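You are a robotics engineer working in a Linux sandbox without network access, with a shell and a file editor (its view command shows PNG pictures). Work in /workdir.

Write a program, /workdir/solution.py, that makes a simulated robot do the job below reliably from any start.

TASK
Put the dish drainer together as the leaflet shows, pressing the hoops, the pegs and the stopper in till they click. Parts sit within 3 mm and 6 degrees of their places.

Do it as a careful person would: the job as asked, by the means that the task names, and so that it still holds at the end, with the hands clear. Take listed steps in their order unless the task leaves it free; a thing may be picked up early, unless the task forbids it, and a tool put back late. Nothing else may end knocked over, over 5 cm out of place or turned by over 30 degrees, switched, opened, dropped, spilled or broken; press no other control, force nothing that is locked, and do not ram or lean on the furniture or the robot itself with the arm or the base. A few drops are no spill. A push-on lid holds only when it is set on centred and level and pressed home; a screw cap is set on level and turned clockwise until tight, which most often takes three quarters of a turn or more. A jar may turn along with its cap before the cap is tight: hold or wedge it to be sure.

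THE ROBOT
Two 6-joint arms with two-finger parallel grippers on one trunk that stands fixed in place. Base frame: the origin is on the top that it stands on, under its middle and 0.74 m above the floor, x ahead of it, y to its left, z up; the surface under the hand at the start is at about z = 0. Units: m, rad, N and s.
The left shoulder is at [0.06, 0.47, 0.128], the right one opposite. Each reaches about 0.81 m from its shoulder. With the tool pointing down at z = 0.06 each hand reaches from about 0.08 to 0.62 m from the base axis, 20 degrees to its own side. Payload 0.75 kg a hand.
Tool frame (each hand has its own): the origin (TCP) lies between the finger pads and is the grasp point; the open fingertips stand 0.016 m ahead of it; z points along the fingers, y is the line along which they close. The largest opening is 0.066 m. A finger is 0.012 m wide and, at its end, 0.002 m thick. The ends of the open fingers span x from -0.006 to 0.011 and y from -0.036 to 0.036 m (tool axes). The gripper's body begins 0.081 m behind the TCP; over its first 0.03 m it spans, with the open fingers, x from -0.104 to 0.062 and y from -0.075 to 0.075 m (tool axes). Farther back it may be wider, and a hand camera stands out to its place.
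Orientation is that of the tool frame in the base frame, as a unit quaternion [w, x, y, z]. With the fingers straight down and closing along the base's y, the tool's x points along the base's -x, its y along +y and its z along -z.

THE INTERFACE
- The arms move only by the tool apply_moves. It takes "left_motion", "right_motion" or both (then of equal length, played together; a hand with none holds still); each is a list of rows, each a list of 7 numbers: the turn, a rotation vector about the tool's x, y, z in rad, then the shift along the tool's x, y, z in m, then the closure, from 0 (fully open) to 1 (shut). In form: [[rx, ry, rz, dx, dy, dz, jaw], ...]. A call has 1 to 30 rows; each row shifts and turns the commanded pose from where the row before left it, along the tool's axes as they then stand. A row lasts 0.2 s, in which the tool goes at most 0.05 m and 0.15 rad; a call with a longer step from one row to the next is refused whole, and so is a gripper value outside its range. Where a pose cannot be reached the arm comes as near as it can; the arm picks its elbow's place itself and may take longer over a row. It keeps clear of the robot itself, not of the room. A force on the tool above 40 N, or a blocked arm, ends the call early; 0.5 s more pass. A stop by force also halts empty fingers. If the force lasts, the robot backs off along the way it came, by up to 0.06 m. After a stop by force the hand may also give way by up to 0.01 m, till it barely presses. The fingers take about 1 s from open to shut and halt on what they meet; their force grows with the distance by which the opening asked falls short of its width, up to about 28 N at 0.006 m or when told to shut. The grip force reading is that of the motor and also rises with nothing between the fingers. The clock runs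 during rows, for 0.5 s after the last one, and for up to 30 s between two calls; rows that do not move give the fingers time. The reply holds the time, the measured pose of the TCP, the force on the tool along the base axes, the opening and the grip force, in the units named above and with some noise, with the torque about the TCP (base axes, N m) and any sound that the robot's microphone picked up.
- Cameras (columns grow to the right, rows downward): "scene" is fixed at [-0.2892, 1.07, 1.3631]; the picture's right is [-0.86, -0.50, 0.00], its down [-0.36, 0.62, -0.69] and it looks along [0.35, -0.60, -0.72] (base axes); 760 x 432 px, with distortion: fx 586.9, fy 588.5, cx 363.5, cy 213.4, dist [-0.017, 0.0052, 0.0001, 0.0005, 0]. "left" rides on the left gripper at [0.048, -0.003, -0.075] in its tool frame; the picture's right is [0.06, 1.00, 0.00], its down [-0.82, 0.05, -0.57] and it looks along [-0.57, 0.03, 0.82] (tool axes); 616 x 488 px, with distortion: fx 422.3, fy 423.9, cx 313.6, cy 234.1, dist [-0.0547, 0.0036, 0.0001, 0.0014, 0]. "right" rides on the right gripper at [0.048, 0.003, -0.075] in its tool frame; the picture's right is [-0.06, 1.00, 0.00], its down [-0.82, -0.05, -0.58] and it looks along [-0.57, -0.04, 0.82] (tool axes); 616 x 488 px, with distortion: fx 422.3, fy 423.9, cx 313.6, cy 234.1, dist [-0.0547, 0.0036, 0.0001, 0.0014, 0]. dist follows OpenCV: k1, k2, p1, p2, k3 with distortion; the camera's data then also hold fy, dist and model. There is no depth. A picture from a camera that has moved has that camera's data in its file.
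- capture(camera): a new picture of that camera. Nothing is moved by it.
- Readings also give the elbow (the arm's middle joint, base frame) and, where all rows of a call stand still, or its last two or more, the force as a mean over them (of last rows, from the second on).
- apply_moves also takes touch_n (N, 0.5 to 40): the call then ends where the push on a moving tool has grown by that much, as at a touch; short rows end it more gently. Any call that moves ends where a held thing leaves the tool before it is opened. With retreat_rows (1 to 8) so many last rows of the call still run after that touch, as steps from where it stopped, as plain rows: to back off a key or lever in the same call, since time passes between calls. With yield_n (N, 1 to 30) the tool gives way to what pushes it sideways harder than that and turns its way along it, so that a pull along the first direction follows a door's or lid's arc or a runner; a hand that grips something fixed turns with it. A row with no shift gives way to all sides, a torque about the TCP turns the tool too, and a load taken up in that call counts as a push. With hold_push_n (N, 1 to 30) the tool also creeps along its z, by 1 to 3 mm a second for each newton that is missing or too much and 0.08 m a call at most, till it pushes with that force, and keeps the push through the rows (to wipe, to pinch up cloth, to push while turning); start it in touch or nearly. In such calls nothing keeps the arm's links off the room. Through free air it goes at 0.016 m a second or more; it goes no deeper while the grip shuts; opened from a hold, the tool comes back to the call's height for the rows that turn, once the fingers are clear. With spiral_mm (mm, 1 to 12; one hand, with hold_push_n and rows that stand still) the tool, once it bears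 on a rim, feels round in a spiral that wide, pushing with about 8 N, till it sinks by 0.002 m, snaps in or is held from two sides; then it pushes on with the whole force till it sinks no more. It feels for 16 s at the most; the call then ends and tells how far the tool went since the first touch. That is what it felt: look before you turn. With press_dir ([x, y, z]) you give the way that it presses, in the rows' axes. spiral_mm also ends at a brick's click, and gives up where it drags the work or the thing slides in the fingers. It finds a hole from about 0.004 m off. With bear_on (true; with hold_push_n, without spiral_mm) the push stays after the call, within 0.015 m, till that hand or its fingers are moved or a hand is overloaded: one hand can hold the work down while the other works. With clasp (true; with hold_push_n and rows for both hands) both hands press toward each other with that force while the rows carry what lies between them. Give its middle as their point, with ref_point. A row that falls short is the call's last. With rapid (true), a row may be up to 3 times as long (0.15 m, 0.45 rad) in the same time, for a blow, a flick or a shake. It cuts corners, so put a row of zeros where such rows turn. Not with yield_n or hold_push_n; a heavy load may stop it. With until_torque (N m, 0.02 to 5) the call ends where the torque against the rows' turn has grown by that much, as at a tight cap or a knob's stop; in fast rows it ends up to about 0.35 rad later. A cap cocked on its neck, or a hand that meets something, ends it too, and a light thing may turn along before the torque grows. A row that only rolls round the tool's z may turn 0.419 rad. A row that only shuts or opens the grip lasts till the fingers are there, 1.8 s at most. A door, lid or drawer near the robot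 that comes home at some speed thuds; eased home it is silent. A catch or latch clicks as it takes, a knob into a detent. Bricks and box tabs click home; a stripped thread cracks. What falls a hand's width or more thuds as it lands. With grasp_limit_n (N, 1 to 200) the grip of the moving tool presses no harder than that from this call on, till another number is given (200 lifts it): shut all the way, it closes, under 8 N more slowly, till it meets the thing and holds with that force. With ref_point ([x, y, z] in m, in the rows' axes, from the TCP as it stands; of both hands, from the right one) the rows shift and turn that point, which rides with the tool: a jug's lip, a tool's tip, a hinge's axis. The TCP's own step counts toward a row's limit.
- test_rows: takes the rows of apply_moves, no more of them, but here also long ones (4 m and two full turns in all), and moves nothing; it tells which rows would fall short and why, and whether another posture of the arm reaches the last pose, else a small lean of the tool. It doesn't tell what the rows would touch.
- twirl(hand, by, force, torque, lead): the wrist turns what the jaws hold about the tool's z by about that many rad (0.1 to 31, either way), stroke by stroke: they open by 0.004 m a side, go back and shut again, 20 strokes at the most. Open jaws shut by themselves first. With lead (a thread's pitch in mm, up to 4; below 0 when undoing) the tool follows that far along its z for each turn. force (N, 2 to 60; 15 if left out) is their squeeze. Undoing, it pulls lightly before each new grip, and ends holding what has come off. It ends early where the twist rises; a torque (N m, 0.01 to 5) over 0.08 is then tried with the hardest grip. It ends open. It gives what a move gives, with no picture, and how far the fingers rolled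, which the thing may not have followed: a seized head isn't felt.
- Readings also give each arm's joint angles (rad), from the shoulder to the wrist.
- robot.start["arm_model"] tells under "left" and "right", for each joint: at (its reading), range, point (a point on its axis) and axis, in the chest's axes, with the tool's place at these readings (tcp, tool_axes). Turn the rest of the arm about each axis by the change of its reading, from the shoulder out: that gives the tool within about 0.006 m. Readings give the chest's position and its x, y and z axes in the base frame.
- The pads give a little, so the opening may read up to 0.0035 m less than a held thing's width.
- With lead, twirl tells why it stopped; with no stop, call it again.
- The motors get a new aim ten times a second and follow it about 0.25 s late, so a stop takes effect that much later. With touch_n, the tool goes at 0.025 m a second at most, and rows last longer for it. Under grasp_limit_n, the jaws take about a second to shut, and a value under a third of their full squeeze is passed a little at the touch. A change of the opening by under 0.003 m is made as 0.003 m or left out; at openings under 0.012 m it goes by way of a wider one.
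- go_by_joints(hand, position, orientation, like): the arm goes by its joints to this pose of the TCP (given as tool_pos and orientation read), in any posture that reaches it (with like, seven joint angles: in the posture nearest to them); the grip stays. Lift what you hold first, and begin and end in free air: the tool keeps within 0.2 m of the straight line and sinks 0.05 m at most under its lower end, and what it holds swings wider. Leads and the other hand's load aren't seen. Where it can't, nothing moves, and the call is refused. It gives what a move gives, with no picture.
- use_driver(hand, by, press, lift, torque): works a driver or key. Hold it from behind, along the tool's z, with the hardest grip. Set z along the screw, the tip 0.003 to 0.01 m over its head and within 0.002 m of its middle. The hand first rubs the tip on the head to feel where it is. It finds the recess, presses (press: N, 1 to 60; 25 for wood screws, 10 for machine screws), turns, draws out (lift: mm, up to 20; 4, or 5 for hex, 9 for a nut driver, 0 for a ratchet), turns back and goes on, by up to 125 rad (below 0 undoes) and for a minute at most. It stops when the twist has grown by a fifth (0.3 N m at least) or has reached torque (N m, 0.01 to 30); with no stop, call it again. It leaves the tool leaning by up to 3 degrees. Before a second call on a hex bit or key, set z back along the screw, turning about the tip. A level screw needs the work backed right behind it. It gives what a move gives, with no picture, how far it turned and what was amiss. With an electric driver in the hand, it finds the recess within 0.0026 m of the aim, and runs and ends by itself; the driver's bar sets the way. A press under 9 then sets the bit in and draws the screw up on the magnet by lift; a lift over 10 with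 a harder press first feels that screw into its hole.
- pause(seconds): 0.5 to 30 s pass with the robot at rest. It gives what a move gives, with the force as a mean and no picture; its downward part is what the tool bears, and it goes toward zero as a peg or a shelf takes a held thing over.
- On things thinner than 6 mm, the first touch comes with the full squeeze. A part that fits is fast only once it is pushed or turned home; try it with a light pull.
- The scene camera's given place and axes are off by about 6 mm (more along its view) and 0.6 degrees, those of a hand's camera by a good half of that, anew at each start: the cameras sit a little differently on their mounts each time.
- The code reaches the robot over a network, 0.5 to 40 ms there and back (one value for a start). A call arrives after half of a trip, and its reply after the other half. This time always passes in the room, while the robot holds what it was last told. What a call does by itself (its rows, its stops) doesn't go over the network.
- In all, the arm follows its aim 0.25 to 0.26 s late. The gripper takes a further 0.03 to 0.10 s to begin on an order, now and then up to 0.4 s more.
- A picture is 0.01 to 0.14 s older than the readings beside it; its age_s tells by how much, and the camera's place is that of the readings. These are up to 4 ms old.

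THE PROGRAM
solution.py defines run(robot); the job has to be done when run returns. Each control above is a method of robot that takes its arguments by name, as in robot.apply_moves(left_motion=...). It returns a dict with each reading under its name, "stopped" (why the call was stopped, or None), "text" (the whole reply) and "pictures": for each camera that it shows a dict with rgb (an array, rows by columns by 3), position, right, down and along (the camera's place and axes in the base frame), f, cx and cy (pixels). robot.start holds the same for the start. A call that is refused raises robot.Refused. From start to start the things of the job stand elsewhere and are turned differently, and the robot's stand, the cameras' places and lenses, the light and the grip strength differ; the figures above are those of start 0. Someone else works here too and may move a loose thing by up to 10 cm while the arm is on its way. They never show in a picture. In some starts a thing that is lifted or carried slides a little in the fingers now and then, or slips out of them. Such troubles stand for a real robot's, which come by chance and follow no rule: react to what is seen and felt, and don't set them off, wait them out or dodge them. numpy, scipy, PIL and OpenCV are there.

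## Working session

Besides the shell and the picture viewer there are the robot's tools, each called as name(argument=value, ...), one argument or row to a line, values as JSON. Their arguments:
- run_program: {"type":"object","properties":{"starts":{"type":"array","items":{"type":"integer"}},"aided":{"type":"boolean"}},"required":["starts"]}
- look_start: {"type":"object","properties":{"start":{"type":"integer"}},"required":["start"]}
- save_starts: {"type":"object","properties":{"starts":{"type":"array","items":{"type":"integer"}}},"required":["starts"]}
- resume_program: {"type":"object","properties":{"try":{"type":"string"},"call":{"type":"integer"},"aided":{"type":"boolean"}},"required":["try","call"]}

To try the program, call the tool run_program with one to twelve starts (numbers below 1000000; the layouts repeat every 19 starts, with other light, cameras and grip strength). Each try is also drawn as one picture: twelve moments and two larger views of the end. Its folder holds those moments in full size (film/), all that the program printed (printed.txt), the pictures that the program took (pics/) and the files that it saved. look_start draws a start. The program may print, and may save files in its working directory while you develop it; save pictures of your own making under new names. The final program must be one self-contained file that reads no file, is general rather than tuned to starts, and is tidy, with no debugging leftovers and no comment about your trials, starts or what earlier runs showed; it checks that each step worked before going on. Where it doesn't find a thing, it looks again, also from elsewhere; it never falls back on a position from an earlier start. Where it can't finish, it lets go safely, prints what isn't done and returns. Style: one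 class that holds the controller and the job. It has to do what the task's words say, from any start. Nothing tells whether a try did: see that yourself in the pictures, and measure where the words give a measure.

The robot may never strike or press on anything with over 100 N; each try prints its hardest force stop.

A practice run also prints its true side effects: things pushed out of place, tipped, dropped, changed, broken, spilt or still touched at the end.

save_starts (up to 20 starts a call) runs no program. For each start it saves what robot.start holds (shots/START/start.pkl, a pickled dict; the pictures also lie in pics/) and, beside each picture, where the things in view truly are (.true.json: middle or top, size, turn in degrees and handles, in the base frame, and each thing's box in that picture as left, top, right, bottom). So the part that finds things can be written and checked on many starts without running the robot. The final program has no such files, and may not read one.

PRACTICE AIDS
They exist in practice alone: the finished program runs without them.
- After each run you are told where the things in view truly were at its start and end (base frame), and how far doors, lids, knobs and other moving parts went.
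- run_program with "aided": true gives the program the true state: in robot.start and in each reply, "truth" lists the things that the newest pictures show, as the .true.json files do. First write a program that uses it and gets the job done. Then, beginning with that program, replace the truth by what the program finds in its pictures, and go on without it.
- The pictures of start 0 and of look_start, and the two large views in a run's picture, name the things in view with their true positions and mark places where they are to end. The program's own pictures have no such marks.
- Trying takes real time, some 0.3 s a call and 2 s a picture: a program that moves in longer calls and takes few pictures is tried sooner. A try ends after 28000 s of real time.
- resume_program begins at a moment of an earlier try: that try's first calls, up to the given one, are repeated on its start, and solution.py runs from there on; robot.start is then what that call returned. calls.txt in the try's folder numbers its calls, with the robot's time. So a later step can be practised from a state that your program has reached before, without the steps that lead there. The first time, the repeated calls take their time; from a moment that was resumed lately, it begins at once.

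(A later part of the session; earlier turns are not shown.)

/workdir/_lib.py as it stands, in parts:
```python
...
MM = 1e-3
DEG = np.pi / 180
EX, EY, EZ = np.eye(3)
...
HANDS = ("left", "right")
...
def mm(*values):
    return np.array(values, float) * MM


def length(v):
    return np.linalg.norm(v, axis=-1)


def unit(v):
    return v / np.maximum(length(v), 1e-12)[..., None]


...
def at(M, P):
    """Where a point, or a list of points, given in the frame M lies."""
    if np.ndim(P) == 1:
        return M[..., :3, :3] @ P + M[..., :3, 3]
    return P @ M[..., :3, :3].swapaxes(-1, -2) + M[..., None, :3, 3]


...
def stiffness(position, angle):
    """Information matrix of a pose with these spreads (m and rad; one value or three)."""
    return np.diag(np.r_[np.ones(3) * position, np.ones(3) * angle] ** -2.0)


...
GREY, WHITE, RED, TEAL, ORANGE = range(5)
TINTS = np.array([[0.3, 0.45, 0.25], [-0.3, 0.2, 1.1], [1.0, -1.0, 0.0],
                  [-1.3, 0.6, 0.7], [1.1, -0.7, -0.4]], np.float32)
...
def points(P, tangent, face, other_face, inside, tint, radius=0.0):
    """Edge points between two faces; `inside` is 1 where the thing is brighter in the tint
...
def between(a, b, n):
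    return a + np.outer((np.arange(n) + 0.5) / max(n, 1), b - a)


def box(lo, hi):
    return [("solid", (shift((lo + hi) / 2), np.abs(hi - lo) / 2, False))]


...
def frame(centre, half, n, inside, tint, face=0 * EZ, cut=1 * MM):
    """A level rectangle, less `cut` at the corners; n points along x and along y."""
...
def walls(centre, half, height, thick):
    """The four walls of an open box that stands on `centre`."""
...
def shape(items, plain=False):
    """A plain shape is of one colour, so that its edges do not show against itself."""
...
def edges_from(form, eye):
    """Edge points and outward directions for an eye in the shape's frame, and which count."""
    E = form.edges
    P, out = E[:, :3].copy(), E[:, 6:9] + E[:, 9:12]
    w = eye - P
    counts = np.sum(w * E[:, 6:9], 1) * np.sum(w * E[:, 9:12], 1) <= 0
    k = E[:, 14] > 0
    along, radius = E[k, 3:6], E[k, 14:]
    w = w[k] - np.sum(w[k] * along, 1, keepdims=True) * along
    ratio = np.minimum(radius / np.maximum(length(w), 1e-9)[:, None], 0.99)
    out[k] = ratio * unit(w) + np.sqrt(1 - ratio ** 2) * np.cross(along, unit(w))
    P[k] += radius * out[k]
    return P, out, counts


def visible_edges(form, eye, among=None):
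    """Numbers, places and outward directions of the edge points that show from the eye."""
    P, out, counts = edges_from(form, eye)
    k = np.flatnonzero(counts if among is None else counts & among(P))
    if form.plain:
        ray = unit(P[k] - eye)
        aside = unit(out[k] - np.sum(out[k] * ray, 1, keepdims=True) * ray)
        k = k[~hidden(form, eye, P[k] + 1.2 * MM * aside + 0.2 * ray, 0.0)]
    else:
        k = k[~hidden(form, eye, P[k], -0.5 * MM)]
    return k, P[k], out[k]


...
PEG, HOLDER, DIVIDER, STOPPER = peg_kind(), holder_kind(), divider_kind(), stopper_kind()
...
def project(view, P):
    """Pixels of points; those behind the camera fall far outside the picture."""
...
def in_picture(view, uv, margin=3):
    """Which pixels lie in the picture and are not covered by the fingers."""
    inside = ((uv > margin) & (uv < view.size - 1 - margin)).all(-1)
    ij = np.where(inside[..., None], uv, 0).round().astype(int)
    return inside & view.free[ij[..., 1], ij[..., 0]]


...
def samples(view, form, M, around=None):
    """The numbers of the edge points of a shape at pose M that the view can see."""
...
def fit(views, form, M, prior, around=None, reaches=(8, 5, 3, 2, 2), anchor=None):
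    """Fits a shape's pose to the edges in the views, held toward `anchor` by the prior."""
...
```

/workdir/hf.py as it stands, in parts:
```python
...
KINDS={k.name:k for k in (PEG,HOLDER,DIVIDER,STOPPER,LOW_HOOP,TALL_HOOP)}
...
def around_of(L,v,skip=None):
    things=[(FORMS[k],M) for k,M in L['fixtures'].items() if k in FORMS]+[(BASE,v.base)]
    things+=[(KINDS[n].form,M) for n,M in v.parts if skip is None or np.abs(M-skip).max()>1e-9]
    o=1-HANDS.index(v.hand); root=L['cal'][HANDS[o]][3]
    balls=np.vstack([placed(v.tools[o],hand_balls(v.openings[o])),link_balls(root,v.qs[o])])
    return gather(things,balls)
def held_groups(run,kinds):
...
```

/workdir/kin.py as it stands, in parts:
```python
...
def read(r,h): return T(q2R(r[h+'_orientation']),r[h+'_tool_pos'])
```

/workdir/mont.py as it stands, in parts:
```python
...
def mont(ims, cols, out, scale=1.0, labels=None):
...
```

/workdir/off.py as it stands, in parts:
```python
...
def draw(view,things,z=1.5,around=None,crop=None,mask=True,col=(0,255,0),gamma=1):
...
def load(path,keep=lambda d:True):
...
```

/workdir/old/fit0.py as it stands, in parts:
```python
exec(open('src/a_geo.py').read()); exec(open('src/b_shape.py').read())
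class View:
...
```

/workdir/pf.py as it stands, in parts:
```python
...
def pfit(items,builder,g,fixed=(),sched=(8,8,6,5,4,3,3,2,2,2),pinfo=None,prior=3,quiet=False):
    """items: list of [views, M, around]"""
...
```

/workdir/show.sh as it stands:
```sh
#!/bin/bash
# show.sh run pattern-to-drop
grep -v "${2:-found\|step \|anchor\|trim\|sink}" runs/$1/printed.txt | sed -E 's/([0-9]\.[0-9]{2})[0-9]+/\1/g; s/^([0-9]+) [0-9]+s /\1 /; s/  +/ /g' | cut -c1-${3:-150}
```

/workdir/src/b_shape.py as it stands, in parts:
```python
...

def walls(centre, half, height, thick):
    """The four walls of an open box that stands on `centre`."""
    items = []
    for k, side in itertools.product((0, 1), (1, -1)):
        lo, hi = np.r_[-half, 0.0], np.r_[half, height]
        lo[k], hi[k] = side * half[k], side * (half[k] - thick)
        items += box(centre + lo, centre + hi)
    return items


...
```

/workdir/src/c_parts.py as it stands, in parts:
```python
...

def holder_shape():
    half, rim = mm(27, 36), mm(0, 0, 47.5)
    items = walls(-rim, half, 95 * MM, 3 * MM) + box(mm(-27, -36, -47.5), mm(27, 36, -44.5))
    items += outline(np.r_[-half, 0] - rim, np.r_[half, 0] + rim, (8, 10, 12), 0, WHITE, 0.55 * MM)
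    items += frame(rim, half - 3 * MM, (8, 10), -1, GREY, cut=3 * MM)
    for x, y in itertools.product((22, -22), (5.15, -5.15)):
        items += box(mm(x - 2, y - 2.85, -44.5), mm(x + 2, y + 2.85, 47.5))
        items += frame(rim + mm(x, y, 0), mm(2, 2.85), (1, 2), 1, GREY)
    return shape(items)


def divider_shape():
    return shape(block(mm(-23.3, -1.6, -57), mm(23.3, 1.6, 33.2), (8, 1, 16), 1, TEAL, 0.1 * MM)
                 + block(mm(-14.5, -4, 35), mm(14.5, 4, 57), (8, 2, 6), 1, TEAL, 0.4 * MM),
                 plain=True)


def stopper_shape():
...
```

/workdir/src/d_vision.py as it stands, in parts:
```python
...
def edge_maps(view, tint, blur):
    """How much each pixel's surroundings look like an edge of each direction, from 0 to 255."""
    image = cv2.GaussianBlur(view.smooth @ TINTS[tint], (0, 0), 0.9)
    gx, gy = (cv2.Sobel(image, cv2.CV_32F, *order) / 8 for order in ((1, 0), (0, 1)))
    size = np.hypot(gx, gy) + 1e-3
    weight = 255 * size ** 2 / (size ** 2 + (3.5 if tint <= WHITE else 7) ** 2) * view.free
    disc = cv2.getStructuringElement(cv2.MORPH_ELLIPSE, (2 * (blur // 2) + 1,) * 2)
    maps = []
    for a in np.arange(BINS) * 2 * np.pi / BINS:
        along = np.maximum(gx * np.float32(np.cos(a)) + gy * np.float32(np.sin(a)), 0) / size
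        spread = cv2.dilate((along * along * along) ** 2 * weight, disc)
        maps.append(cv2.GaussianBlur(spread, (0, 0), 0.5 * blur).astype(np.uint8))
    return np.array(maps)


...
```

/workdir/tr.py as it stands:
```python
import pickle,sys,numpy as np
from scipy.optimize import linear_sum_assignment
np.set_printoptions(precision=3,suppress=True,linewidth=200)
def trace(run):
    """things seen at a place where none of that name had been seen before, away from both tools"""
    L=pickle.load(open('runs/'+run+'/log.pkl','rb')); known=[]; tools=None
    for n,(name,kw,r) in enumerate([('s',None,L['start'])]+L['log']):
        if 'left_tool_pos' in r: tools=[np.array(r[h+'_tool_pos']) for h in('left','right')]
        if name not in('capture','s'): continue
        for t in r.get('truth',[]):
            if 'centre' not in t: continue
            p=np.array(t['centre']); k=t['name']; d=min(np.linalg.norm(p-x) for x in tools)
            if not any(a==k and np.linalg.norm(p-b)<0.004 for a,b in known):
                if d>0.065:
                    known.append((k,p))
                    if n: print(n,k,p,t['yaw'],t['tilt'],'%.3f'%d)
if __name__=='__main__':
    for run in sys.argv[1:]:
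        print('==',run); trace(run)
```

```bash
cd /workdir; ./show.sh 009_start5 "found\|step \|trim\|sink\|press\|dip" | awk '($1>=290 && $1<=325) || ($1>=420 && $1<=450)'; ./show.sh 009_start2 "found\|step \|trim\|sink\|press\|dip\|stops so" | awk '($1>=795 && $1<=880)'
```

```text
296 ===== low hoop
296 pick low hoop left 0.11 w12 at [ 0. -1.5 37. ] tilt 0
300 refit low hoop 14 0.82 [-0.14 0.07 0.19 -0.01 0.78 0.09]
304 at grip [ 0.19 -0.14 0.49 -0.08 0.57 0.42]
305 shut 0.01 0.01 32.8 [ 0.3 -0.32 -0.63 -0.16 0.33 0.26]
310 anchor 345 0.64 [-0.09 0.2 -0.21 0.02 0.04 0.05]
312 anchor 304 0.78 [0.08 0.09 0.01 0. 0.05 0.01]
314 anchor 237 0.8 [-0.24 -0.03 -0.08 -0.04 0.13 0.04]
314 refit low hoop 135 0.61 [-0.33 0.06 -2.17 -1.33 -0.32 0.25]
314 search 215 0.85 [ -0.2 -0.23 -13.89 -1.36 -0.29 0.23]
318 anchor 341 0.91 [ 0.02 -0.33 -0.34 -0.02 -0.08 -0.07]
321 anchor 414 0.84 [-0.15 0.02 -0.39 -0.04 -0.04 -0.02]
323 anchor 408 0.86 [ 0.24 0.07 0.12 -0.03 -0.04 0. ]
323 refit low hoop 224 0.96 [ 0.18 -0.08 0.05 0.57 -0.15 0.17]
422 refit low hoop 26 0.7 [-0.29 -0.55 1.2 -0.06 0.38 0.16]
426 at grip [ 0.97 0.55 0.25 -0.21 -0.22 -0.22]
427 shut 0.01 0.01 32.8 [ 0.85 0.33 -0.07 0.3 -0.22 -0.05]
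433 anchor 144 0.53 [ 0.03 -0.62 -0.04 0.09 0.16 0.03]
435 anchor 312 0.64 [ 0.19 0.27 0.04 -0.01 0.09 0.12]
437 anchor 199 0.57 [0.38 0.41 0.05 0. 0.06 0.01]
437 refit low hoop 117 0.62 [ 2.91 -1.06 -1.07 -0.4 -2.45 -0.01]
437 search 149 0.78 [ 3.32 -1.02 -6.26 0.04 -2.28 0.36]
442 anchor 184 0.61 [ 0.16 0.57 -0.11 0.05 -0.02 0.04]
444 anchor 167 0.53 [ 0.13 0.54 -0.17 0.07 0.02 0.01]
446 anchor 175 0.59 [ 0.3 0.56 0.24 0.12 -0.12 0.16]
446 refit low hoop 173 0.87 [-2.64 0.14 -3.52 0.8 1.9 -0.5 ]
797 refit holder 37 0.73 [ 0.49 -0.06 0.63 -0.37 0.02 0.15]
801 at grip [-0.44 -0.12 -0.14 -0.11 -0.14 -0.44]
802 shut 0.05 0.05 30.3 [-0.48 -1.56 -2.36 0.05 -0.13 -0.11]
809 anchor 41 0.6 [ 0.16 -0.58 0.06 -0.2 0.08 0.08]
812 anchor 95 0.65 [-0.02 -0.25 0.71 0.1 0.16 0.13]
814 anchor 62 0.76 [ 0.44 -0.4 -0.56 -0.08 0.08 0.17]
814 refit holder 82 0.52 [ 1.1 0.96 0.38 0.42 0.6 -0.46]
814 search 80 0.51 [ 1.12 0.98 0.37 0.43 0.57 -0.37]
834 anchor 194 0.83 [-0.36 -0.45 0.14 -0.16 0.14 0.07]
836 anchor 83 0.74 [ 0.11 -0.08 0.66 0.11 0.13 0.15]
838 anchor 120 0.85 [ 0.22 -0.57 0.33 -0.28 -0.12 0.13]
838 refit holder 88 0.55 [ 1. 0.42 0.25 0.27 0.71 -0.18]
838 search 88 0.55 [ 1.01 0.42 0.25 0.27 0.71 -0.18]
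851 blocked 0
876 anchor 123 0.83 [ 0.09 -0.56 0.29 -0.2 -0.05 0.12]
876 refit holder 46 0.77 [ 0.58 -0.02 -0.54 0.87 0.33 -0.3 ]
876 check True [ 0.58 -0.02 -0.54 0.87 0.33 -0.3 ]
876 ===== holder
876 pick holder right 0.38 w54 at [ 0. -1.3 27.25] tilt 30
```

```bash
cd /workdir; cat > a12.py <<'E'
from hf import *
ims=[]
for run,ns in (('009_start2',(814,823)),('009_start5',(608,)),('009_start20',(669,))):
    L,G=held_groups(run,['holder'])
    for g in G:
        if g[-1].n in ns:
            name,M=g[-1].h; a=around_of(L,g[-1],M); f=fit(g,KINDS[name].form,M,stiffness(3*MM,3*DEG),a,(10,7,5,3,2,2))
            for v in g:
                u=project(v,M[:3,3]); ims.append(draw(v,[(HOLDER.form,f.pose)],1.2,a,(u[0]-140,u[1]-140,280,280),False,col=(0,0,255)))
mont(ims,3,'v/a.png')
E
python3 a12.py
```

```text
(no output)
```

View /workdir/v/a.png

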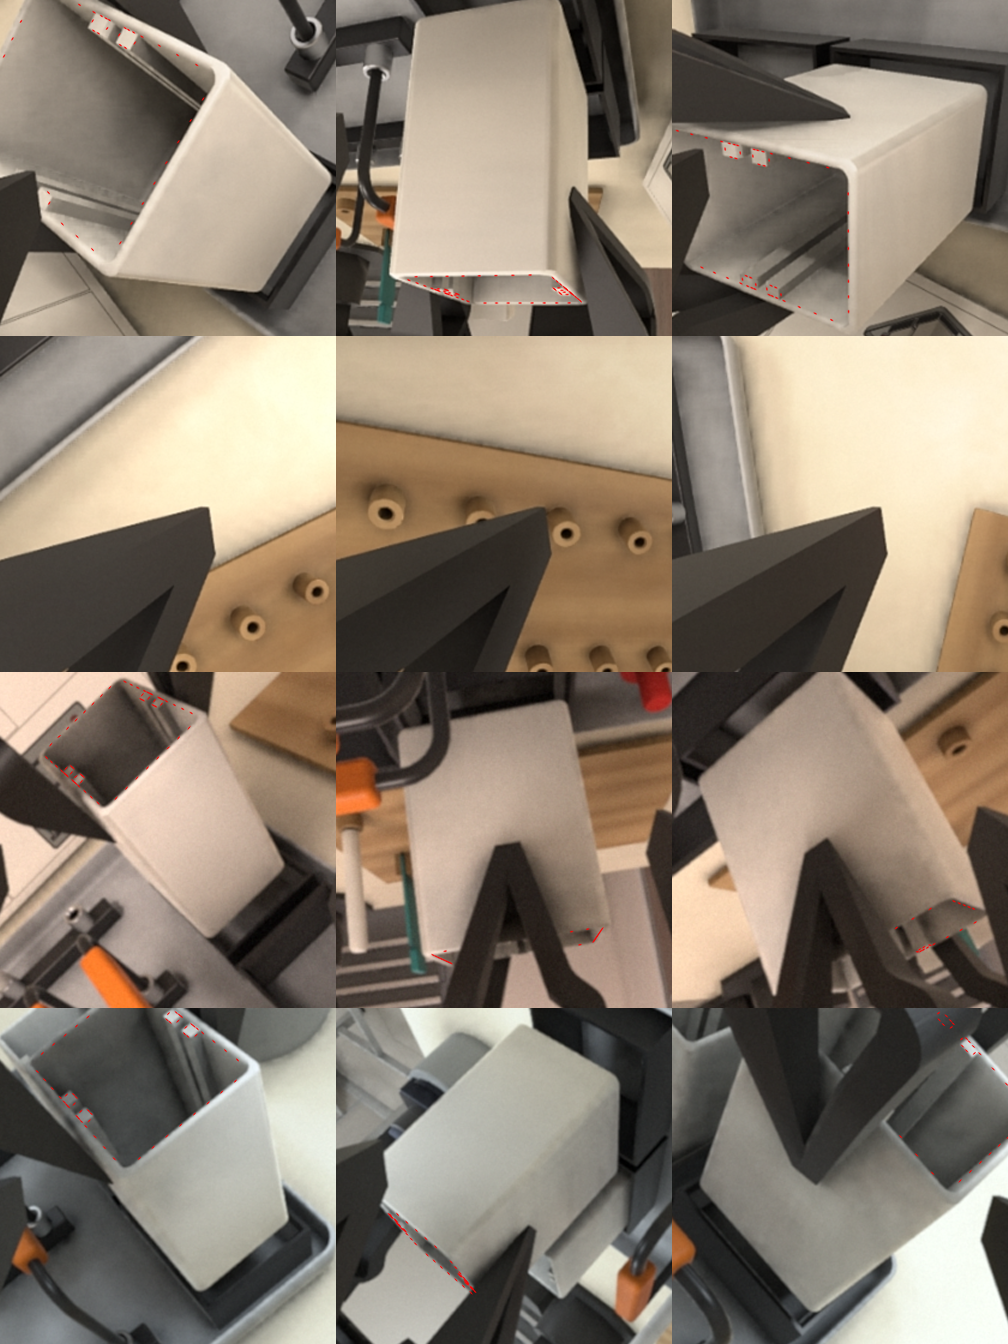

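```bash
cd /workdir; sed -i 's/(8, 10, 12), 0, WHITE, 0.55 \* MM)/(8, 10, 12), 0, WHITE, 0.45 * MM)/' src/c_parts.py; python3 hf.py holder 009_start2 009_start5 009_start20 008_start3 | cut -c4-; ./show.sh 009_start2 "found\|step \|trim\|sink\|press\|dip\|stops so\|anchor" | awk '($1>=566 && $1<=650)' | head -30; cat > a12.py <<'E'
from hf import *
ims=[]
for run,ns in (('009_start2',(257,258,259,570,571,572,573)),('009_start5',(300,422))):
    L=load('runs/'+run,lambda d:d['n'] in ns)
    for v in L['V']:
        i=HANDS.index(v.hand); name,M=min(v.parts,key=lambda p:length(p[1][:3,3]-at(v.tools[i],mm(0,0,80))))
        a=around_of(L,v,M); print(v.n,name,len(samples(v,KINDS[name].form,M,a)),len(samples(v,KINDS[name].form,M)))
        ims.append(draw(v,[(KINDS[name].form,M)],0.9,a,None,True,col=(0,255,0)))
mont(ims,2,'v/a.png')
E
python3 a12.py
```

```text
_start2 814 3 holder 169 0.55 [ 1.02  0.96  0.32  0.48  0.7  -0.63]
_start2 823 3 holder 0 0.00 [0. 0. 0. 0. 0. 0.]
_start2 829 3 holder 0 0.00 [0. 0. 0. 0. 0. 0.]
_start2 838 3 holder 173 0.55 [ 0.73  1.08  0.68  0.21  0.59 -0.3 ]
_start2 899 3 holder 184 0.60 [-1.2  -1.87  0.56 -1.17  0.48 -0.05]
_start5 608 3 holder 165 0.67 [-0.57  1.12  0.11 -0.05  0.3   0.14]
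_start5 641 1 holder 61 0.73 [ 2.2   0.28 -0.78  0.7  -1.07 -0.06]
_start5 646 2 holder 128 0.66 [ 1.76  0.22 -0.74 -0.7  -0.32 -1.34]
_start5 654 3 holder 140 0.62 [ 1.28  0.3  -1.04  0.39 -1.28 -0.86]
_start20 633 3 holder 211 0.69 [-0.05  0.52 -1.62  0.35  0.35 -0.25]
_start20 669 3 holder 168 0.61 [-0.42  1.76 -0.56  1.17 -0.28  0.31]
_start3 385 3 holder 193 0.62 [-0.31 -1.44  0.41 -0.19 -0.61  0.01]
_start3 465 2 holder 123 0.77 [ 0.47 -0.65 -0.42  0.2  -0.33 -0.38]
_start3 467 1 holder 62 0.66 [ 0.72 -1.01 -0.11  0.03 -0.25 -0.61]
568 refit low hoop 56 0.9 [-0.2 0.2 0.47 -0.1 -0.19 0.05]
568 check True [-0.2 0.2 0.47 -0.1 -0.19 0.05]
568 ===== low hoop
568 pick low hoop left 0.5 w12 at [ 0. 0.93 37.32] tilt 15
573 refit low hoop 8 0.8 [ 0.4 -0. 0.14 0.07 0.02 -0.17]
587 pick low hoop left 0.5 w12 at [ 0. 0.93 37.32] tilt 15
590 refit low hoop 8 0.8 [ 0.21 0.17 0.36 0.15 0.08 -0.23]
603 pick low hoop left 0.5 w12 at [ 0. 0.93 37.32] tilt 15
606 refit low hoop 8 0.8 [ 0.32 0.1 0.28 0.12 0.03 -0.21]
617 pick low hoop left 0.5 w12 at [ 0. 0.93 37.32] tilt 15
620 refit low hoop 8 0.8 [ 0.12 0.14 0.32 0.13 0.21 -0.26]
633 pick low hoop left 0.5 w12 at [ 0. 0.93 37.32] tilt 15
637 refit low hoop 8 0.8 [ 0.43 -0.01 0.15 0.08 0.13 -0.2 ]
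637 ===== low hoop
637 pick low hoop left 0.78 w12 at [ 0. 1.5 44. ] tilt 0
641 refit low hoop 23 0.96 [ 0.13 -0.21 0.29 -0.14 -0.5 0.26]
645 at grip [ 0.69 -0.09 0.54 0.18 -0.26 -0.3 ]
646 shut 0.01 0.01 30.6 [ 0.69 -0.09 0.34 0.18 -0.26 -0.3 ]
257 low hoop 15 15
573 low hoop 10 10
300 low hoop 16 16
422 low hoop 37 37
```

View /workdir/v/a.png

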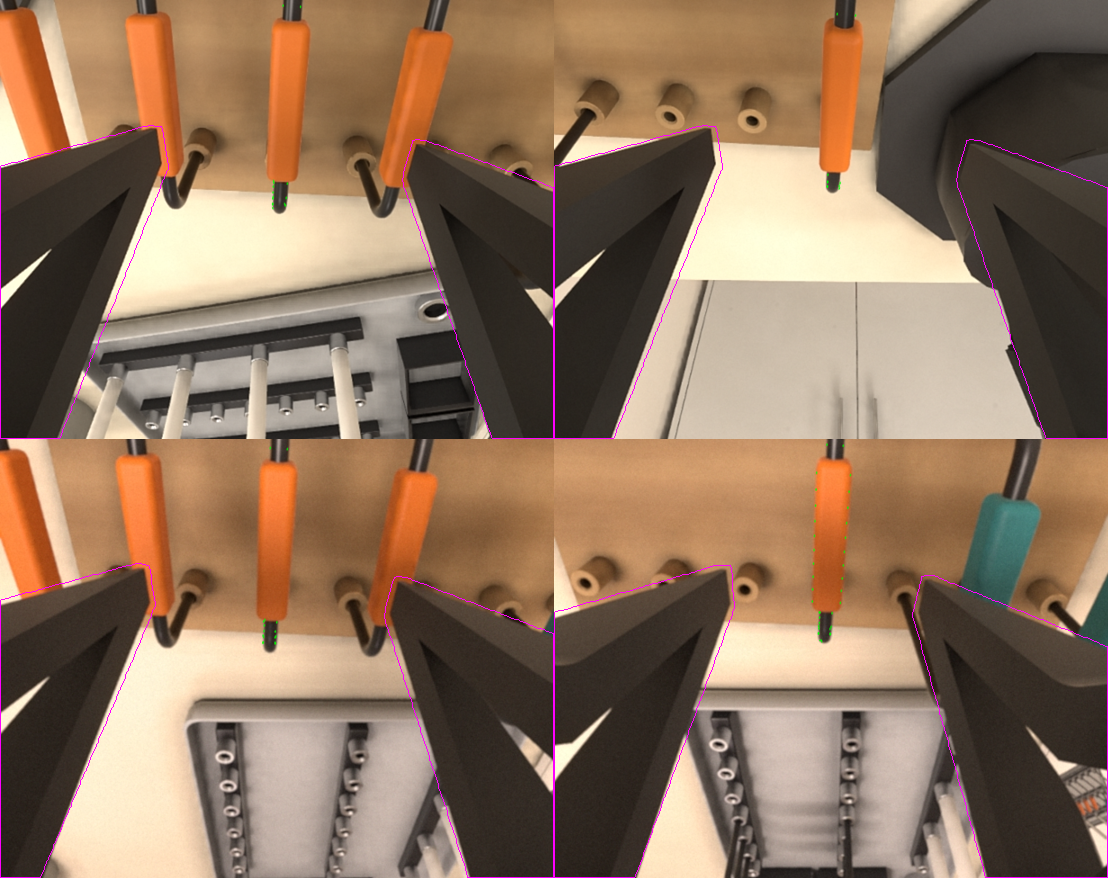

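```bash
cd /workdir; python3 - <<'E'
p='src/b_shape.py'; s=open(p).read()
s=s.replace('''        aside = unit(out[k] - np.sum(out[k] * ray, 1, keepdims=True) * ray)
''','''        aside = np.cross(ray, form.edges[k, 3:6])
        aside = unit(aside * np.sum(aside * out[k], 1, keepdims=True))
''')
s=s.replace('''    P[k] += radius * out[k]
    return P, out, counts
''','''    P[k] += radius * out[k]
    return P, out, counts & (np.sum(out * (E[:, 6:9] + E[:, 9:12]), 1) >= 0)
''')
open(p,'w').write(s)
E
cat > a13.py <<'E'
from hf import *
from pf import pfit
def builder(g):
    half, rim = mm(g.hx,g.hy), mm(0,0,g.hz)
    items = walls(-rim, half-0.3*MM, 2*g.hz*MM, 2.4 * MM) + box(mm(-26.7, -35.7, -47.2), mm(26.7, 35.7, -44.5))
    for x,y,up in itertools.product((1,-1),(1,-1),(1,-1)):
        axis=np.r_[(half-g.r*MM)*(x,y),0]
        items+=points(between(axis-rim*0.95,axis+rim*0.95,12),up*EZ,x*EX,y*EY,0,WHITE,g.r*MM)
    items+=frame(rim,half-g.bt*MM,(8,10),0,WHITE,EZ,4*MM)+frame(-rim+mm(0,0,g.lift),half-g.bb*MM,(8,10),0,WHITE,-EZ,4*MM)
    items += frame(rim, half - g.t * MM, (8, 10), 0, GREY, cut=3 * MM)
    for x, y in itertools.product((g.rx, -g.rx), (g.ry, -g.ry)):
        items += box(mm(x - 2, y - 2.85, -44.5), mm(x + 2, y + 2.85, 47.2))
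        items += frame(rim + mm(x, y, g.rz), mm(g.rw, g.rl), (1, 2), 1, GREY)
    f=shape(items); f.half=f.half.copy(); return f
items=[]
for run in ('009_start2','009_start5','009_start20','008_start3'):
    L,G=held_groups(run,['holder'])
    for g in G:
        name,M=g[-1].h; a=around_of(L,g[-1],M); f=fit(g,KINDS[name].form,M,stiffness(3*MM,3*DEG),a,(10,7,5,3,2,2))
        if f.hits>30 and len(g)>1: items.append([g,f.pose,a])
g=dict(hx=27,hy=36,hz=47.5,r=2.5,bt=0.4,bb=0.4,lift=0,t=3,rx=22,ry=5.15,rz=0,rw=2,rl=2.85)
import _lib
g=pfit(items,builder,g,fixed=('lift',),sched=(6,5,4,3,3,2,2,2))
S=builder(Record(**g))
for V,M,a in items:
    f=fit(V,S,M,stiffness(3*MM,3*DEG),a,(3,2,2)); print(f.hits,round(f.share,2))
ims=[]
for V,M,a in items[:1]+items[3:5]:
    for v in V:
        u=project(v,M[:3,3]); ims.append(draw(v,[(S,M)],1.4,a,(u[0]-140,u[1]-140,280,280),False,col=(0,0,255)))
mont(ims,3,'v/a.png')
E
python3 a13.py
```

```text
inl 0.75 n 2389 sd 0.43 hx=27.13 hy=36.19 hz=46.91 r=4.44(0.45) bt=0.39 bb=0.27 lift=0.00 t=3.01 rx=21.95 ry=5.39 rz=0.18 rw=2.04 rl=2.84
207 0.77
213 0.74
211 0.75
163 0.74
134 0.72
143 0.75
216 0.8
151 0.62
220 0.76
131 0.89
```

View /workdir/v/a.png

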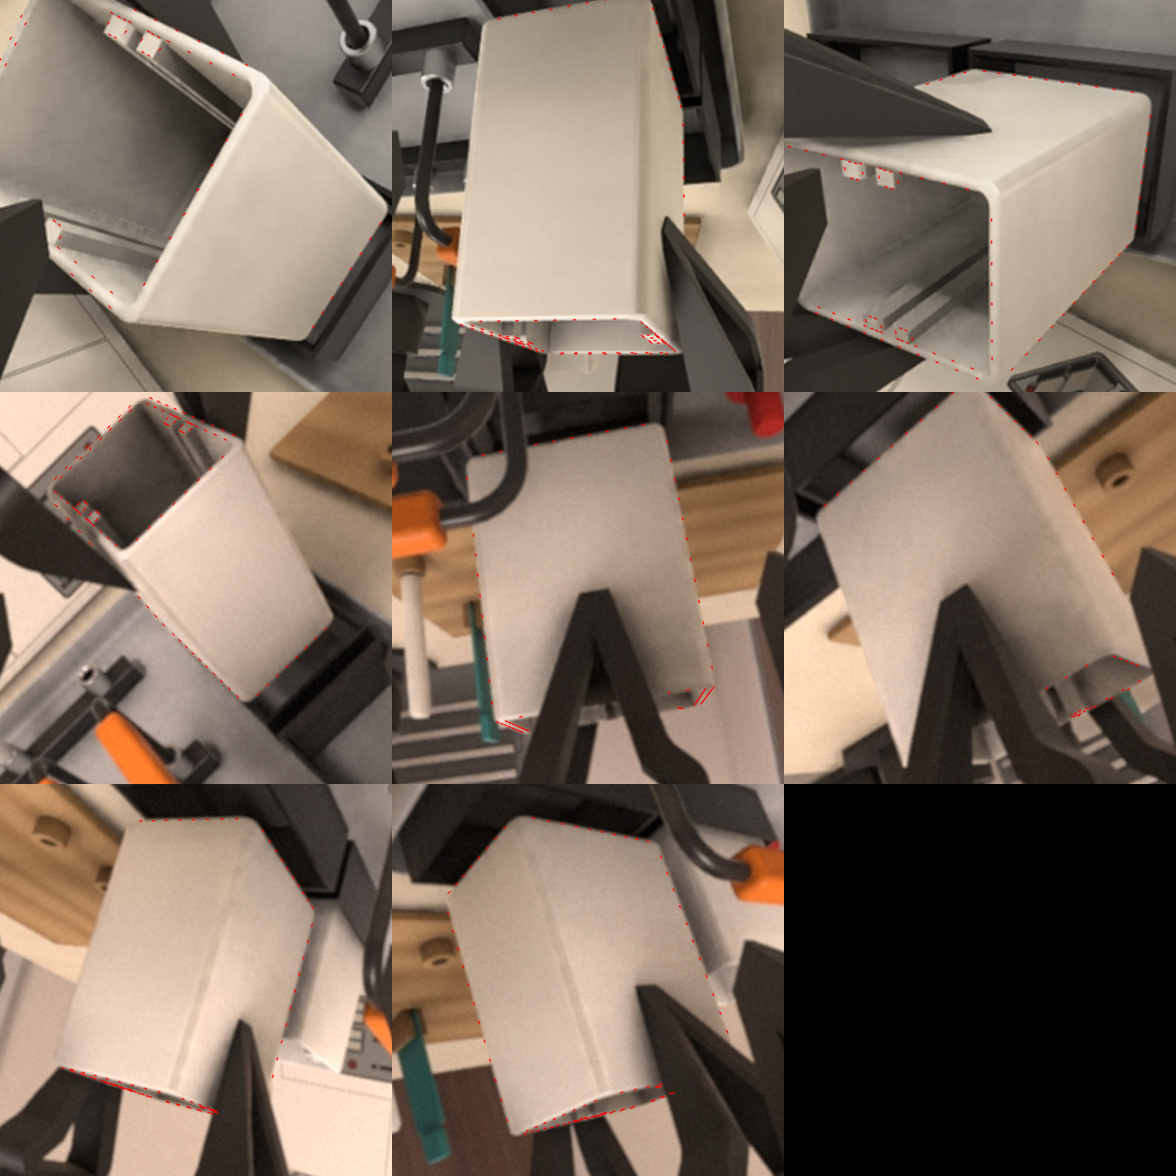

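```bash
cd /workdir; python3 - <<'E'
p='src/b_shape.py'; s=open(p).read()
s=s.replace('''def walls(centre, half, height, thick):
    """The four walls of an open box that stands on `centre`."""
    items = []
    for k, side in itertools.product((0, 1), (1, -1)):
        lo, hi = np.r_[-half, 0.0], np.r_[half, height]
''','''def walls(centre, half, height, thick, cut=0.0):
    """The four walls of an open box that stands on `centre`, less `cut` at the corners."""
    items = []
    for k, side in itertools.product((0, 1), (1, -1)):
        lo, hi = np.r_[cut - half, 0.0], np.r_[half - cut, height]
''')
open(p,'w').write(s)
s=open('a13.py').read()
s=s.replace("walls(-rim, half-0.3*MM, 2*g.hz*MM, 2.4 * MM) + box(mm(-26.7, -35.7, -47.2), mm(26.7, 35.7, -44.5))","walls(-rim, half-0.1*MM, 2*g.hz*MM, 2.9 * MM,3*MM) + box(mm(-24, -33, -46.8), mm(24, 33, -44.5))")
s=s.replace("for V,M,a in items[:1]+items[3:5]:","for V,M,a in items[5:8]:")
open('a13.py','w').write(s)
E
python3 a13.py
```

```text
inl 0.75 n 2626 sd 0.43 hx=27.17 hy=36.20 hz=46.90 r=4.46(0.37) bt=0.38 bb=0.30 lift=0.00 t=3.05 rx=21.97 ry=5.38 rz=0.20 rw=2.06 rl=2.93
238 0.78
237 0.76
228 0.75
185 0.76
143 0.73
158 0.7
232 0.79
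179 0.66
237 0.76
141 0.88
```

```bash
cd /workdir; python3 - <<'E'
p='src/c_parts.py'; s=open(p).read()
old=s[s.index('def holder_shape():'):s.index('def divider_shape():')]
new='''def holder_shape():
    half, rim, corner = mm(27.1, 36.1), mm(0, 0, 46.9), 4.5 * MM
    items = walls(mm(0, 0, -47.2), half, 94.4 * MM, 3 * MM, 3 * MM)
    items += box(mm(-24, -33, -47.2), mm(24, 33, -44.5))
    for side in (1, -1):
        items += frame(side * rim, half - 0.3 * MM, (8, 10), 0, WHITE, side * EZ, corner)
    items += frame(rim, half - 3 * MM, (8, 10), 0, WHITE, cut=3 * MM)
    for x, y in itertools.product((1, -1), (1, -1)):
        axis = np.r_[(half - corner) * (x, y), 0]
        for way in (EZ, -EZ):
            items += points(between(axis - rim, axis + rim, 12), way, x * EX, y * EY, 0, WHITE, corner)
        items += box(mm(20 * x, 2.5 * y, -44.5), mm(24 * x, 8.3 * y, 47.2))
        items += frame(mm(22 * x, 5.4 * y, 47.1), mm(2, 2.9), (1, 2), 1, GREY)
    return shape(items)


'''
s=s.replace(old,new); open(p,'w').write(s)
p='src/d_vision.py'; s=open(p).read()
s=s.replace('''    image = cv2.GaussianBlur(view.smooth @ TINTS[tint], (0, 0), 0.9)
''','''    image = cv2.GaussianBlur(view.smooth @ TINTS[tint], (0, 0), 0.9)
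''')
open(p,'w').write(s)
E
python3 hf.py "holder,divider,low hoop,tall hoop" 009_start2 009_start5 009_start20 | cut -c4- | awk '{print $1,$2,$3,$4,$5,$6,$7}' | paste - - -; for s in 3 7 8; do echo == $s; grep "DROP\|SETBACK" runs/009_start$s/printed.txt | cut -c1-110; python3 tr.py 009_start$s; done
```

```text
_start2 271 3 low hoop 176 0.78	_start2 534 3 low hoop 156 0.89	_start2 656 3 low hoop 138 0.61
_start2 694 3 tall hoop 233 0.88	_start2 733 3 tall hoop 183 0.79	_start2 771 3 tall hoop 217 0.83
_start2 814 3 holder 233 0.76 [	_start2 823 3 holder 0 0.00 [0.	_start2 829 3 holder 0 0.00 [0.
_start2 838 3 holder 233 0.75 [	_start2 899 3 holder 231 0.76 [-1.1	_start2 932 2 divider 64 0.76 [
_start2 935 1 divider 33 0.87 [-0.58	_start2 952 3 divider 150 0.74 [-0.24	_start2 1000 3 divider 141 0.74 [
_start5 314 3 low hoop 136 0.59	_start5 323 3 low hoop 234 0.96	_start5 359 3 low hoop 174 0.76
_start5 397 3 low hoop 205 0.92	_start5 437 3 low hoop 120 0.61	_start5 446 3 low hoop 170 0.83
_start5 478 2 tall hoop 190 0.91	_start5 481 1 tall hoop 95 0.88	_start5 532 3 tall hoop 262 0.89
_start5 568 3 tall hoop 246 0.91	_start5 608 3 holder 186 0.75 [-0.66	_start5 641 1 holder 65 0.80 [
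_start5 646 2 holder 147 0.75 [	_start5 654 3 holder 165 0.73 [	_start5 688 3 divider 163 0.84 [
_start5 732 3 divider 138 0.69 [-0.6	_start5 764 3 divider 140 0.85 [-0.54	_start20 346 3 low hoop 176 0.93
_start20 383 3 low hoop 195 0.92	_start20 421 3 low hoop 164 0.84	_start20 463 3 low hoop 207 0.90
_start20 501 3 tall hoop 261 0.89	_start20 540 3 tall hoop 265 0.88	_start20 591 3 tall hoop 261 0.87
_start20 633 3 holder 233 0.80 [-0.15	_start20 669 3 holder 183 0.66 [-0.47	_start20 704 3 divider 150 0.88 [
_start20 753 2 divider 93 0.76 [-0.11	_start20 756 1 divider 24 0.63 [-0.71	_start20 776 3 divider 129 0.77 [-0.27
== 3
DROP peg [ 0.32 -0.24  0.1 ] 0.0
DROP low hoop [0.29 0.16 0.14] 0.5470643211201995
DROP stopper [ 0.45 -0.19  0.09] 0.5798694573185392
SETBACK the tall hoop is not where it was
DROP peg [ 0.41 -0.04  0.14] 0.7583700913106819
SETBACK the right arm cannot reach along its way
DROP holder [ 0.36 -0.16  0.14] 0.8689188936460801
DROP divider [ 0.35 -0.15  0.15] 0.8481079983350777
SETBACK the low hoop is not where it was
DROP tall hoop [0.28 0.17 0.15] 0.9867301373832064
DROP divider [ 0.22 -0.36  0.11] 0.0
DROP holder [ 0.27 -0.29  0.16] 0.5241786986636483
== 009_start3
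109 low plate hoop [0.294 0.261 0.044] -1.0 86 0.250
162 glass peg [ 0.406 -0.042  0.059] -96.0 0 0.439
174 cutlery holder [ 0.359 -0.208  0.071] -11.0 21 0.202
174 glass peg [ 0.314 -0.235  0.062] -101.0 11 0.195
199 cutlery divider [ 0.305 -0.065  0.03 ] -14.0 109 0.318
199 cutlery holder [ 0.321 -0.19   0.052] 60.0 75 0.257
199 glass peg [ 0.317 -0.243  0.061] -98.0 10 0.247
227 tall plate hoop [0.426 0.293 0.07 ] -5.0 0 0.355
227 tall plate hoop [0.274 0.199 0.05 ] -54.0 52 0.257
227 tall plate hoop [0.336 0.302 0.07 ] -5.0 0 0.289
227 low plate hoop [0.293 0.306 0.05 ] -5.0 3 0.278
227 low plate hoop [0.241 0.241 0.044] -18.0 90 0.246
227 low plate hoop [0.201 0.314 0.05 ] -5.0 0 0.243
227 low plate hoop [0.157 0.319 0.05 ] -5.0 0 0.238
250 cutlery divider [ 0.22  -0.502  0.057] 89.0 180 0.284
252 glass peg [ 0.321 -0.244  0.062] -87.0 10 0.323
274 cutlery holder [ 0.143 -0.301  0.033] 0.0 88 0.288
274 glass peg [ 0.262 -0.233  0.061] -96.0 9 0.254
== 7
DROP peg [0.27 0.03 0.14] 0.6625859199442002
SETBACK the right arm cannot reach along its way
DROP low hoop [0.27 0.04 0.12] 0.936776722698131
SETBACK the stopper has moved
DROP tall hoop [0.41 0.39 0.11] 0.0
DROP peg [ 0.28 -0.08  0.15] 0.3727291841373822
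DROP holder [ 0.41 -0.17  0.18] 0.500568675294382
DROP divider [ 0.39 -0.07  0.18] 0.8133957272923777
SETBACK the right arm cannot reach along its way
DROP low hoop [0.32 0.17 0.12] 0.5801060169289223
SETBACK the peg is not where it was
DROP tall hoop [0.41 0.35 0.16] 0.13211225089623654
DROP divider [ 0.37 -0.09  0.16] 0.925450995873567
DROP holder [ 0.47 -0.22  0.13] 0.32276342982459777
== 009_start7
88 glass peg [0.274 0.003 0.02 ] 166.0 79 0.410
100 low plate hoop [0.262 0.144 0.029] 65.0 95 0.267
100 glass peg [ 0.275 -0.005  0.021] 159.0 78 0.317
155 glass peg [ 0.248 -0.14   0.011] -31.0 83 0.266
180 cutlery holder [ 0.375 -0.161  0.058] -144.0 81 0.270
180 glass peg [ 0.36  -0.206  0.062] -84.0 10 0.277
180 glass peg [ 0.419 -0.206  0.061] -93.0 8 0.298
205 cutlery divider [ 0.43  -0.111  0.027] -129.0 112 0.413
== 8
DROP peg [ 0.32 -0.19  0.1 ] 0.0
DROP low hoop [0.33 0.39 0.09] 0.0
SETBACK the stopper is not where it was
DROP tall hoop [0.37 0.29 0.14] 0.4519763258852746
DROP peg [ 0.41 -0.05  0.14] 0.5310689087464453
SETBACK the right arm cannot reach along its way
DROP holder [ 0.44 -0.19  0.15] 0.5969322744521554
DROP divider [ 0.39 -0.11  0.17] 0.7954514258827058
SETBACK the low hoop has moved
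SETBACK the peg is not where it was
DROP tall hoop [0.37 0.27 0.16] 0.6821722243541691
DROP divider [ 0.27 -0.31  0.11] 0.0
SETBACK the holder is not where it was
== 009_start8
139 tall plate hoop [0.357 0.297 0.064] -22.0 25 0.275
164 glass peg [ 0.32  -0.07   0.029] -53.0 110 0.368
176 cutlery holder [ 0.552 -0.27   0.052] 30.0 7 0.289
176 cutlery holder [ 0.483 -0.209  0.057] -111.0 0 0.243
176 glass peg [ 0.405 -0.186  0.062] -102.0 28 0.225
201 cutlery divider [ 0.38  -0.223  0.02 ] -137.0 97 0.314
201 glass peg [ 0.392 -0.161  0.016] -139.0 102 0.303
233 tall plate hoop [0.363 0.267 0.063] -31.0 26 0.230
258 cutlery divider [ 0.271 -0.246  0.032] 68.0 90 0.306
```

```bash
cd /workdir; for s in 7 8 3; do ./show.sh 009_start$s "step \|trim\|sink\|press\|dip\|stops so\|anchor\|found [lt]\|found peg\|found div\|at grip" | grep -B4 "SETBACK" | cut -c1-120 | head -24; done; python3 - <<'E'
import pickle
for s in (2,3,7,8,11):
    L=pickle.load(open('/workdir/runs/009_start%d/log.pkl'%s,'rb')); seen=[]
    for n,(a,b,r) in enumerate([(0,0,L['start'])]+L['log']):
        for t in r.get('truth',[]):
            if 'stopper' in t['name'] and t['centre'] not in seen: seen.append(t['centre']); print(s,n,t)
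E
```

```text
71 pick peg right 0.0 w13 at [ 1.5 0. 40. ] tilt 0
74 refit peg 48 1.0 [ 0.41 0.25 -0.45 -0.07 0.04 -0. ]
79 shut 0.01 0.01 32.9 [ 0.15 0.39 -0. 0.2 0.09 -0.17]
DROP peg [0.27 0.03 0.14] 0.66
SETBACK the right arm cannot reach along its way
--
 # 96 ['heard: thud']
110 pick stopper right 3.38 w28 at [ 4.44 0. -11.74] tilt 105
114 refit stopper 7 0.13 [-1.44 -0.92 -0.37 0.43 -0.14 0.3 ]
114 search 40 0.75 [-5.42 -0.17 0.77 1.03 0.63 10.15]
SETBACK the stopper has moved
--
191 search 27 0.66 [-0.1 -0.79 0.08 0.28 -0.17 -0.26]
196 shut 0.00 0.00 32.9 [ 0.83 -0.23 0.15 0.09 0.02 -0.04]
DROP divider [ 0.39 -0.07 0.18] 0.81
 # 200 ['heard: thud']
SETBACK the right arm cannot reach along its way
--
DROP low hoop [0.32 0.17 0.12] 0.58
227 pick peg right 0.0 w13 at [ 1.5 0. 40. ] tilt 0
231 refit peg 9 0.18 [-0.57 -1.02 -0.06 -0.55 0.73 -0. ]
231 search 17 0.32 [ 2.3 -18. 0.03 0.13 0.42 12. ]
SETBACK the peg is not where it was
DROP low hoop [0.33 0.39 0.09] 0.0
117 pick stopper right 0.6 w14 at [ 0.36 0. 16.15] tilt 15
122 refit stopper 10 0.29 [ 0.23 -0.54 0.44 -0.43 -0.55 -0.26]
122 search 10 0.28 [ -0.43 -1.56 0.53 -0.33 -0.23 -12.14]
SETBACK the stopper is not where it was
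--
147 pick peg right 0.0 w13 at [ 1.5 0. 40. ] tilt 0
151 refit peg 48 1.0 [ 0.54 0.2 -0.68 0.03 -0.15 0. ]
156 shut 0.01 0.01 28.2 [-1.11 0.4 -1.3 0.01 0.01 -0.06]
DROP peg [ 0.41 -0.05 0.14] 0.53
SETBACK the right arm cannot reach along its way
--
DROP divider [ 0.39 -0.11 0.17] 0.79
209 pick low hoop left 0.06 w12 at [ 0. 1.5 37. ] tilt 0
213 refit low hoop 9 0.43 [-0.44 0.06 -0.01 0.05 0.4 0.2 ]
213 search 12 0.71 [-22.77 1.96 -0.36 0.07 -0.03 -25.33]
SETBACK the low hoop has moved
213 pick peg right 0.0 w13 at [ 1.5 0. 40. ] tilt 0
217 refit peg 15 0.29 [ 4.47 -2.14 -0.65 -3.78 0.05 0. ]
217 search 30 0.57 [-13.26 18.72 0.89 -0.37 -1.22 18. ]
SETBACK the peg is not where it was
--
DROP divider [ 0.27 -0.31 0.11] 0.0
268 pick holder right 0.01 w54 at [ 0. 1.5 28. ] tilt 0
126 shut 0.02 0.02 33.0 [-0.88 0.24 -0.98 -0.02 0.05 0.32]
DROP stopper [ 0.45 -0.19 0.09] 0.57
141 pick tall hoop left 0.09 w12 at [ 0. 1.5 57. ] tilt 0
145 refit tall hoop 11 0.92 [ 0.12 0.18 0.23 -0.02 0.42 0.14]
SETBACK the tall hoop is not where it was
145 pick peg right 0.0 w13 at [-1.5 0. 40. ] tilt 0
149 refit peg 49 0.98 [-0.44 -0.25 0.05 -0.15 0.16 0. ]
154 shut 0.01 0.01 32.9 [ 0.1 -0.13 -0.93 -0.14 0.01 -0.43]
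DROP peg [ 0.41 -0.04 0.14] 0.75
SETBACK the right arm cannot reach along its way
--
192 shut 0.00 0.00 33.0 [ 0.02 -0.47 -0.35 -0.07 0.16 0.02]
DROP divider [ 0.35 -0.15 0.15] 0.84
207 pick low hoop left 0.07 w12 at [ 0. -1.5 37. ] tilt 0
211 refit low hoop 11 0.85 [ 1.15 0.18 0.24 -0.66 2.85 0.06]
SETBACK the low hoop is not where it was
11 0 {'name': 'drain stopper', 'centre': [0.314, -0.327, 0.021], 'size': [0.028, 0.028, 0.034], 'yaw': 18.0, 'tilt': 109, 'foot_top_z': [-0.001, 0.043]}
```

```bash
cd /workdir; cat > a12.py <<'E'
from hf import *
ims=[]
for run,n in (('009_start8',122),('009_start7',114)):
    L=load('runs/'+run,lambda d:d['n']==n or (d['hand']=='right' and 52<d['n']<75))
    last=L['V'][-1]; M=[M for k,M in last.parts if k=='stopper'][0]; print(M[:3,3],M[:3,2])
    vs=[v for v in L['V'][:-1] if in_picture(v,project(v,M[:3,3][None]),30)[0]][-4:]+[last]
    for v in vs:
        u=project(v,M[:3,3]); ims.append(draw(v,[(STOPPER.form,M)],2.2 if v is not last else 1.1,None,(u[0]-50,u[1]-50,100,100) if v is not last else (u[0]-100,u[1]-100,200,200),False))
    ims+=[ims[-1]*0]*(-len(ims)%5)
mont(ims,5,'v/a.png')
E
python3 a12.py; grep loose runs/009_start*/printed.txt | grep stopper | cut -c1-70
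```

```text
[ 0.52 -0.17  0.02] [-0.17 -0.32  0.93]
[ 0.34 -0.24  0.02] [-0.09 -0.94 -0.32]
runs/009_start0/printed.txt:70 252s loose stopper 250 0.97276264591439
runs/009_start11/printed.txt:69 261s loose stopper 222 0.8538461538461
runs/009_start2/printed.txt:72 270s loose stopper 94 0.643835616438356
runs/009_start2/printed.txt:83 299s loose stopper 57 0.5
runs/009_start2/printed.txt:94 318s loose stopper 159 0.86885245901639
runs/009_start20/printed.txt:69 260s loose stopper 277 0.9857651245551
runs/009_start3/printed.txt:69 249s loose stopper 172 1.0
runs/009_start4/printed.txt:67 247s loose stopper 247 0.95
runs/009_start5/printed.txt:67 245s loose stopper 221 0.98660714285714
runs/009_start6/printed.txt:69 267s loose stopper 201 0.97101449275362
runs/009_start7/printed.txt:71 262s loose stopper 214 0.84251968503937
runs/009_start8/printed.txt:67 243s loose stopper 77 0.865168539325842
```

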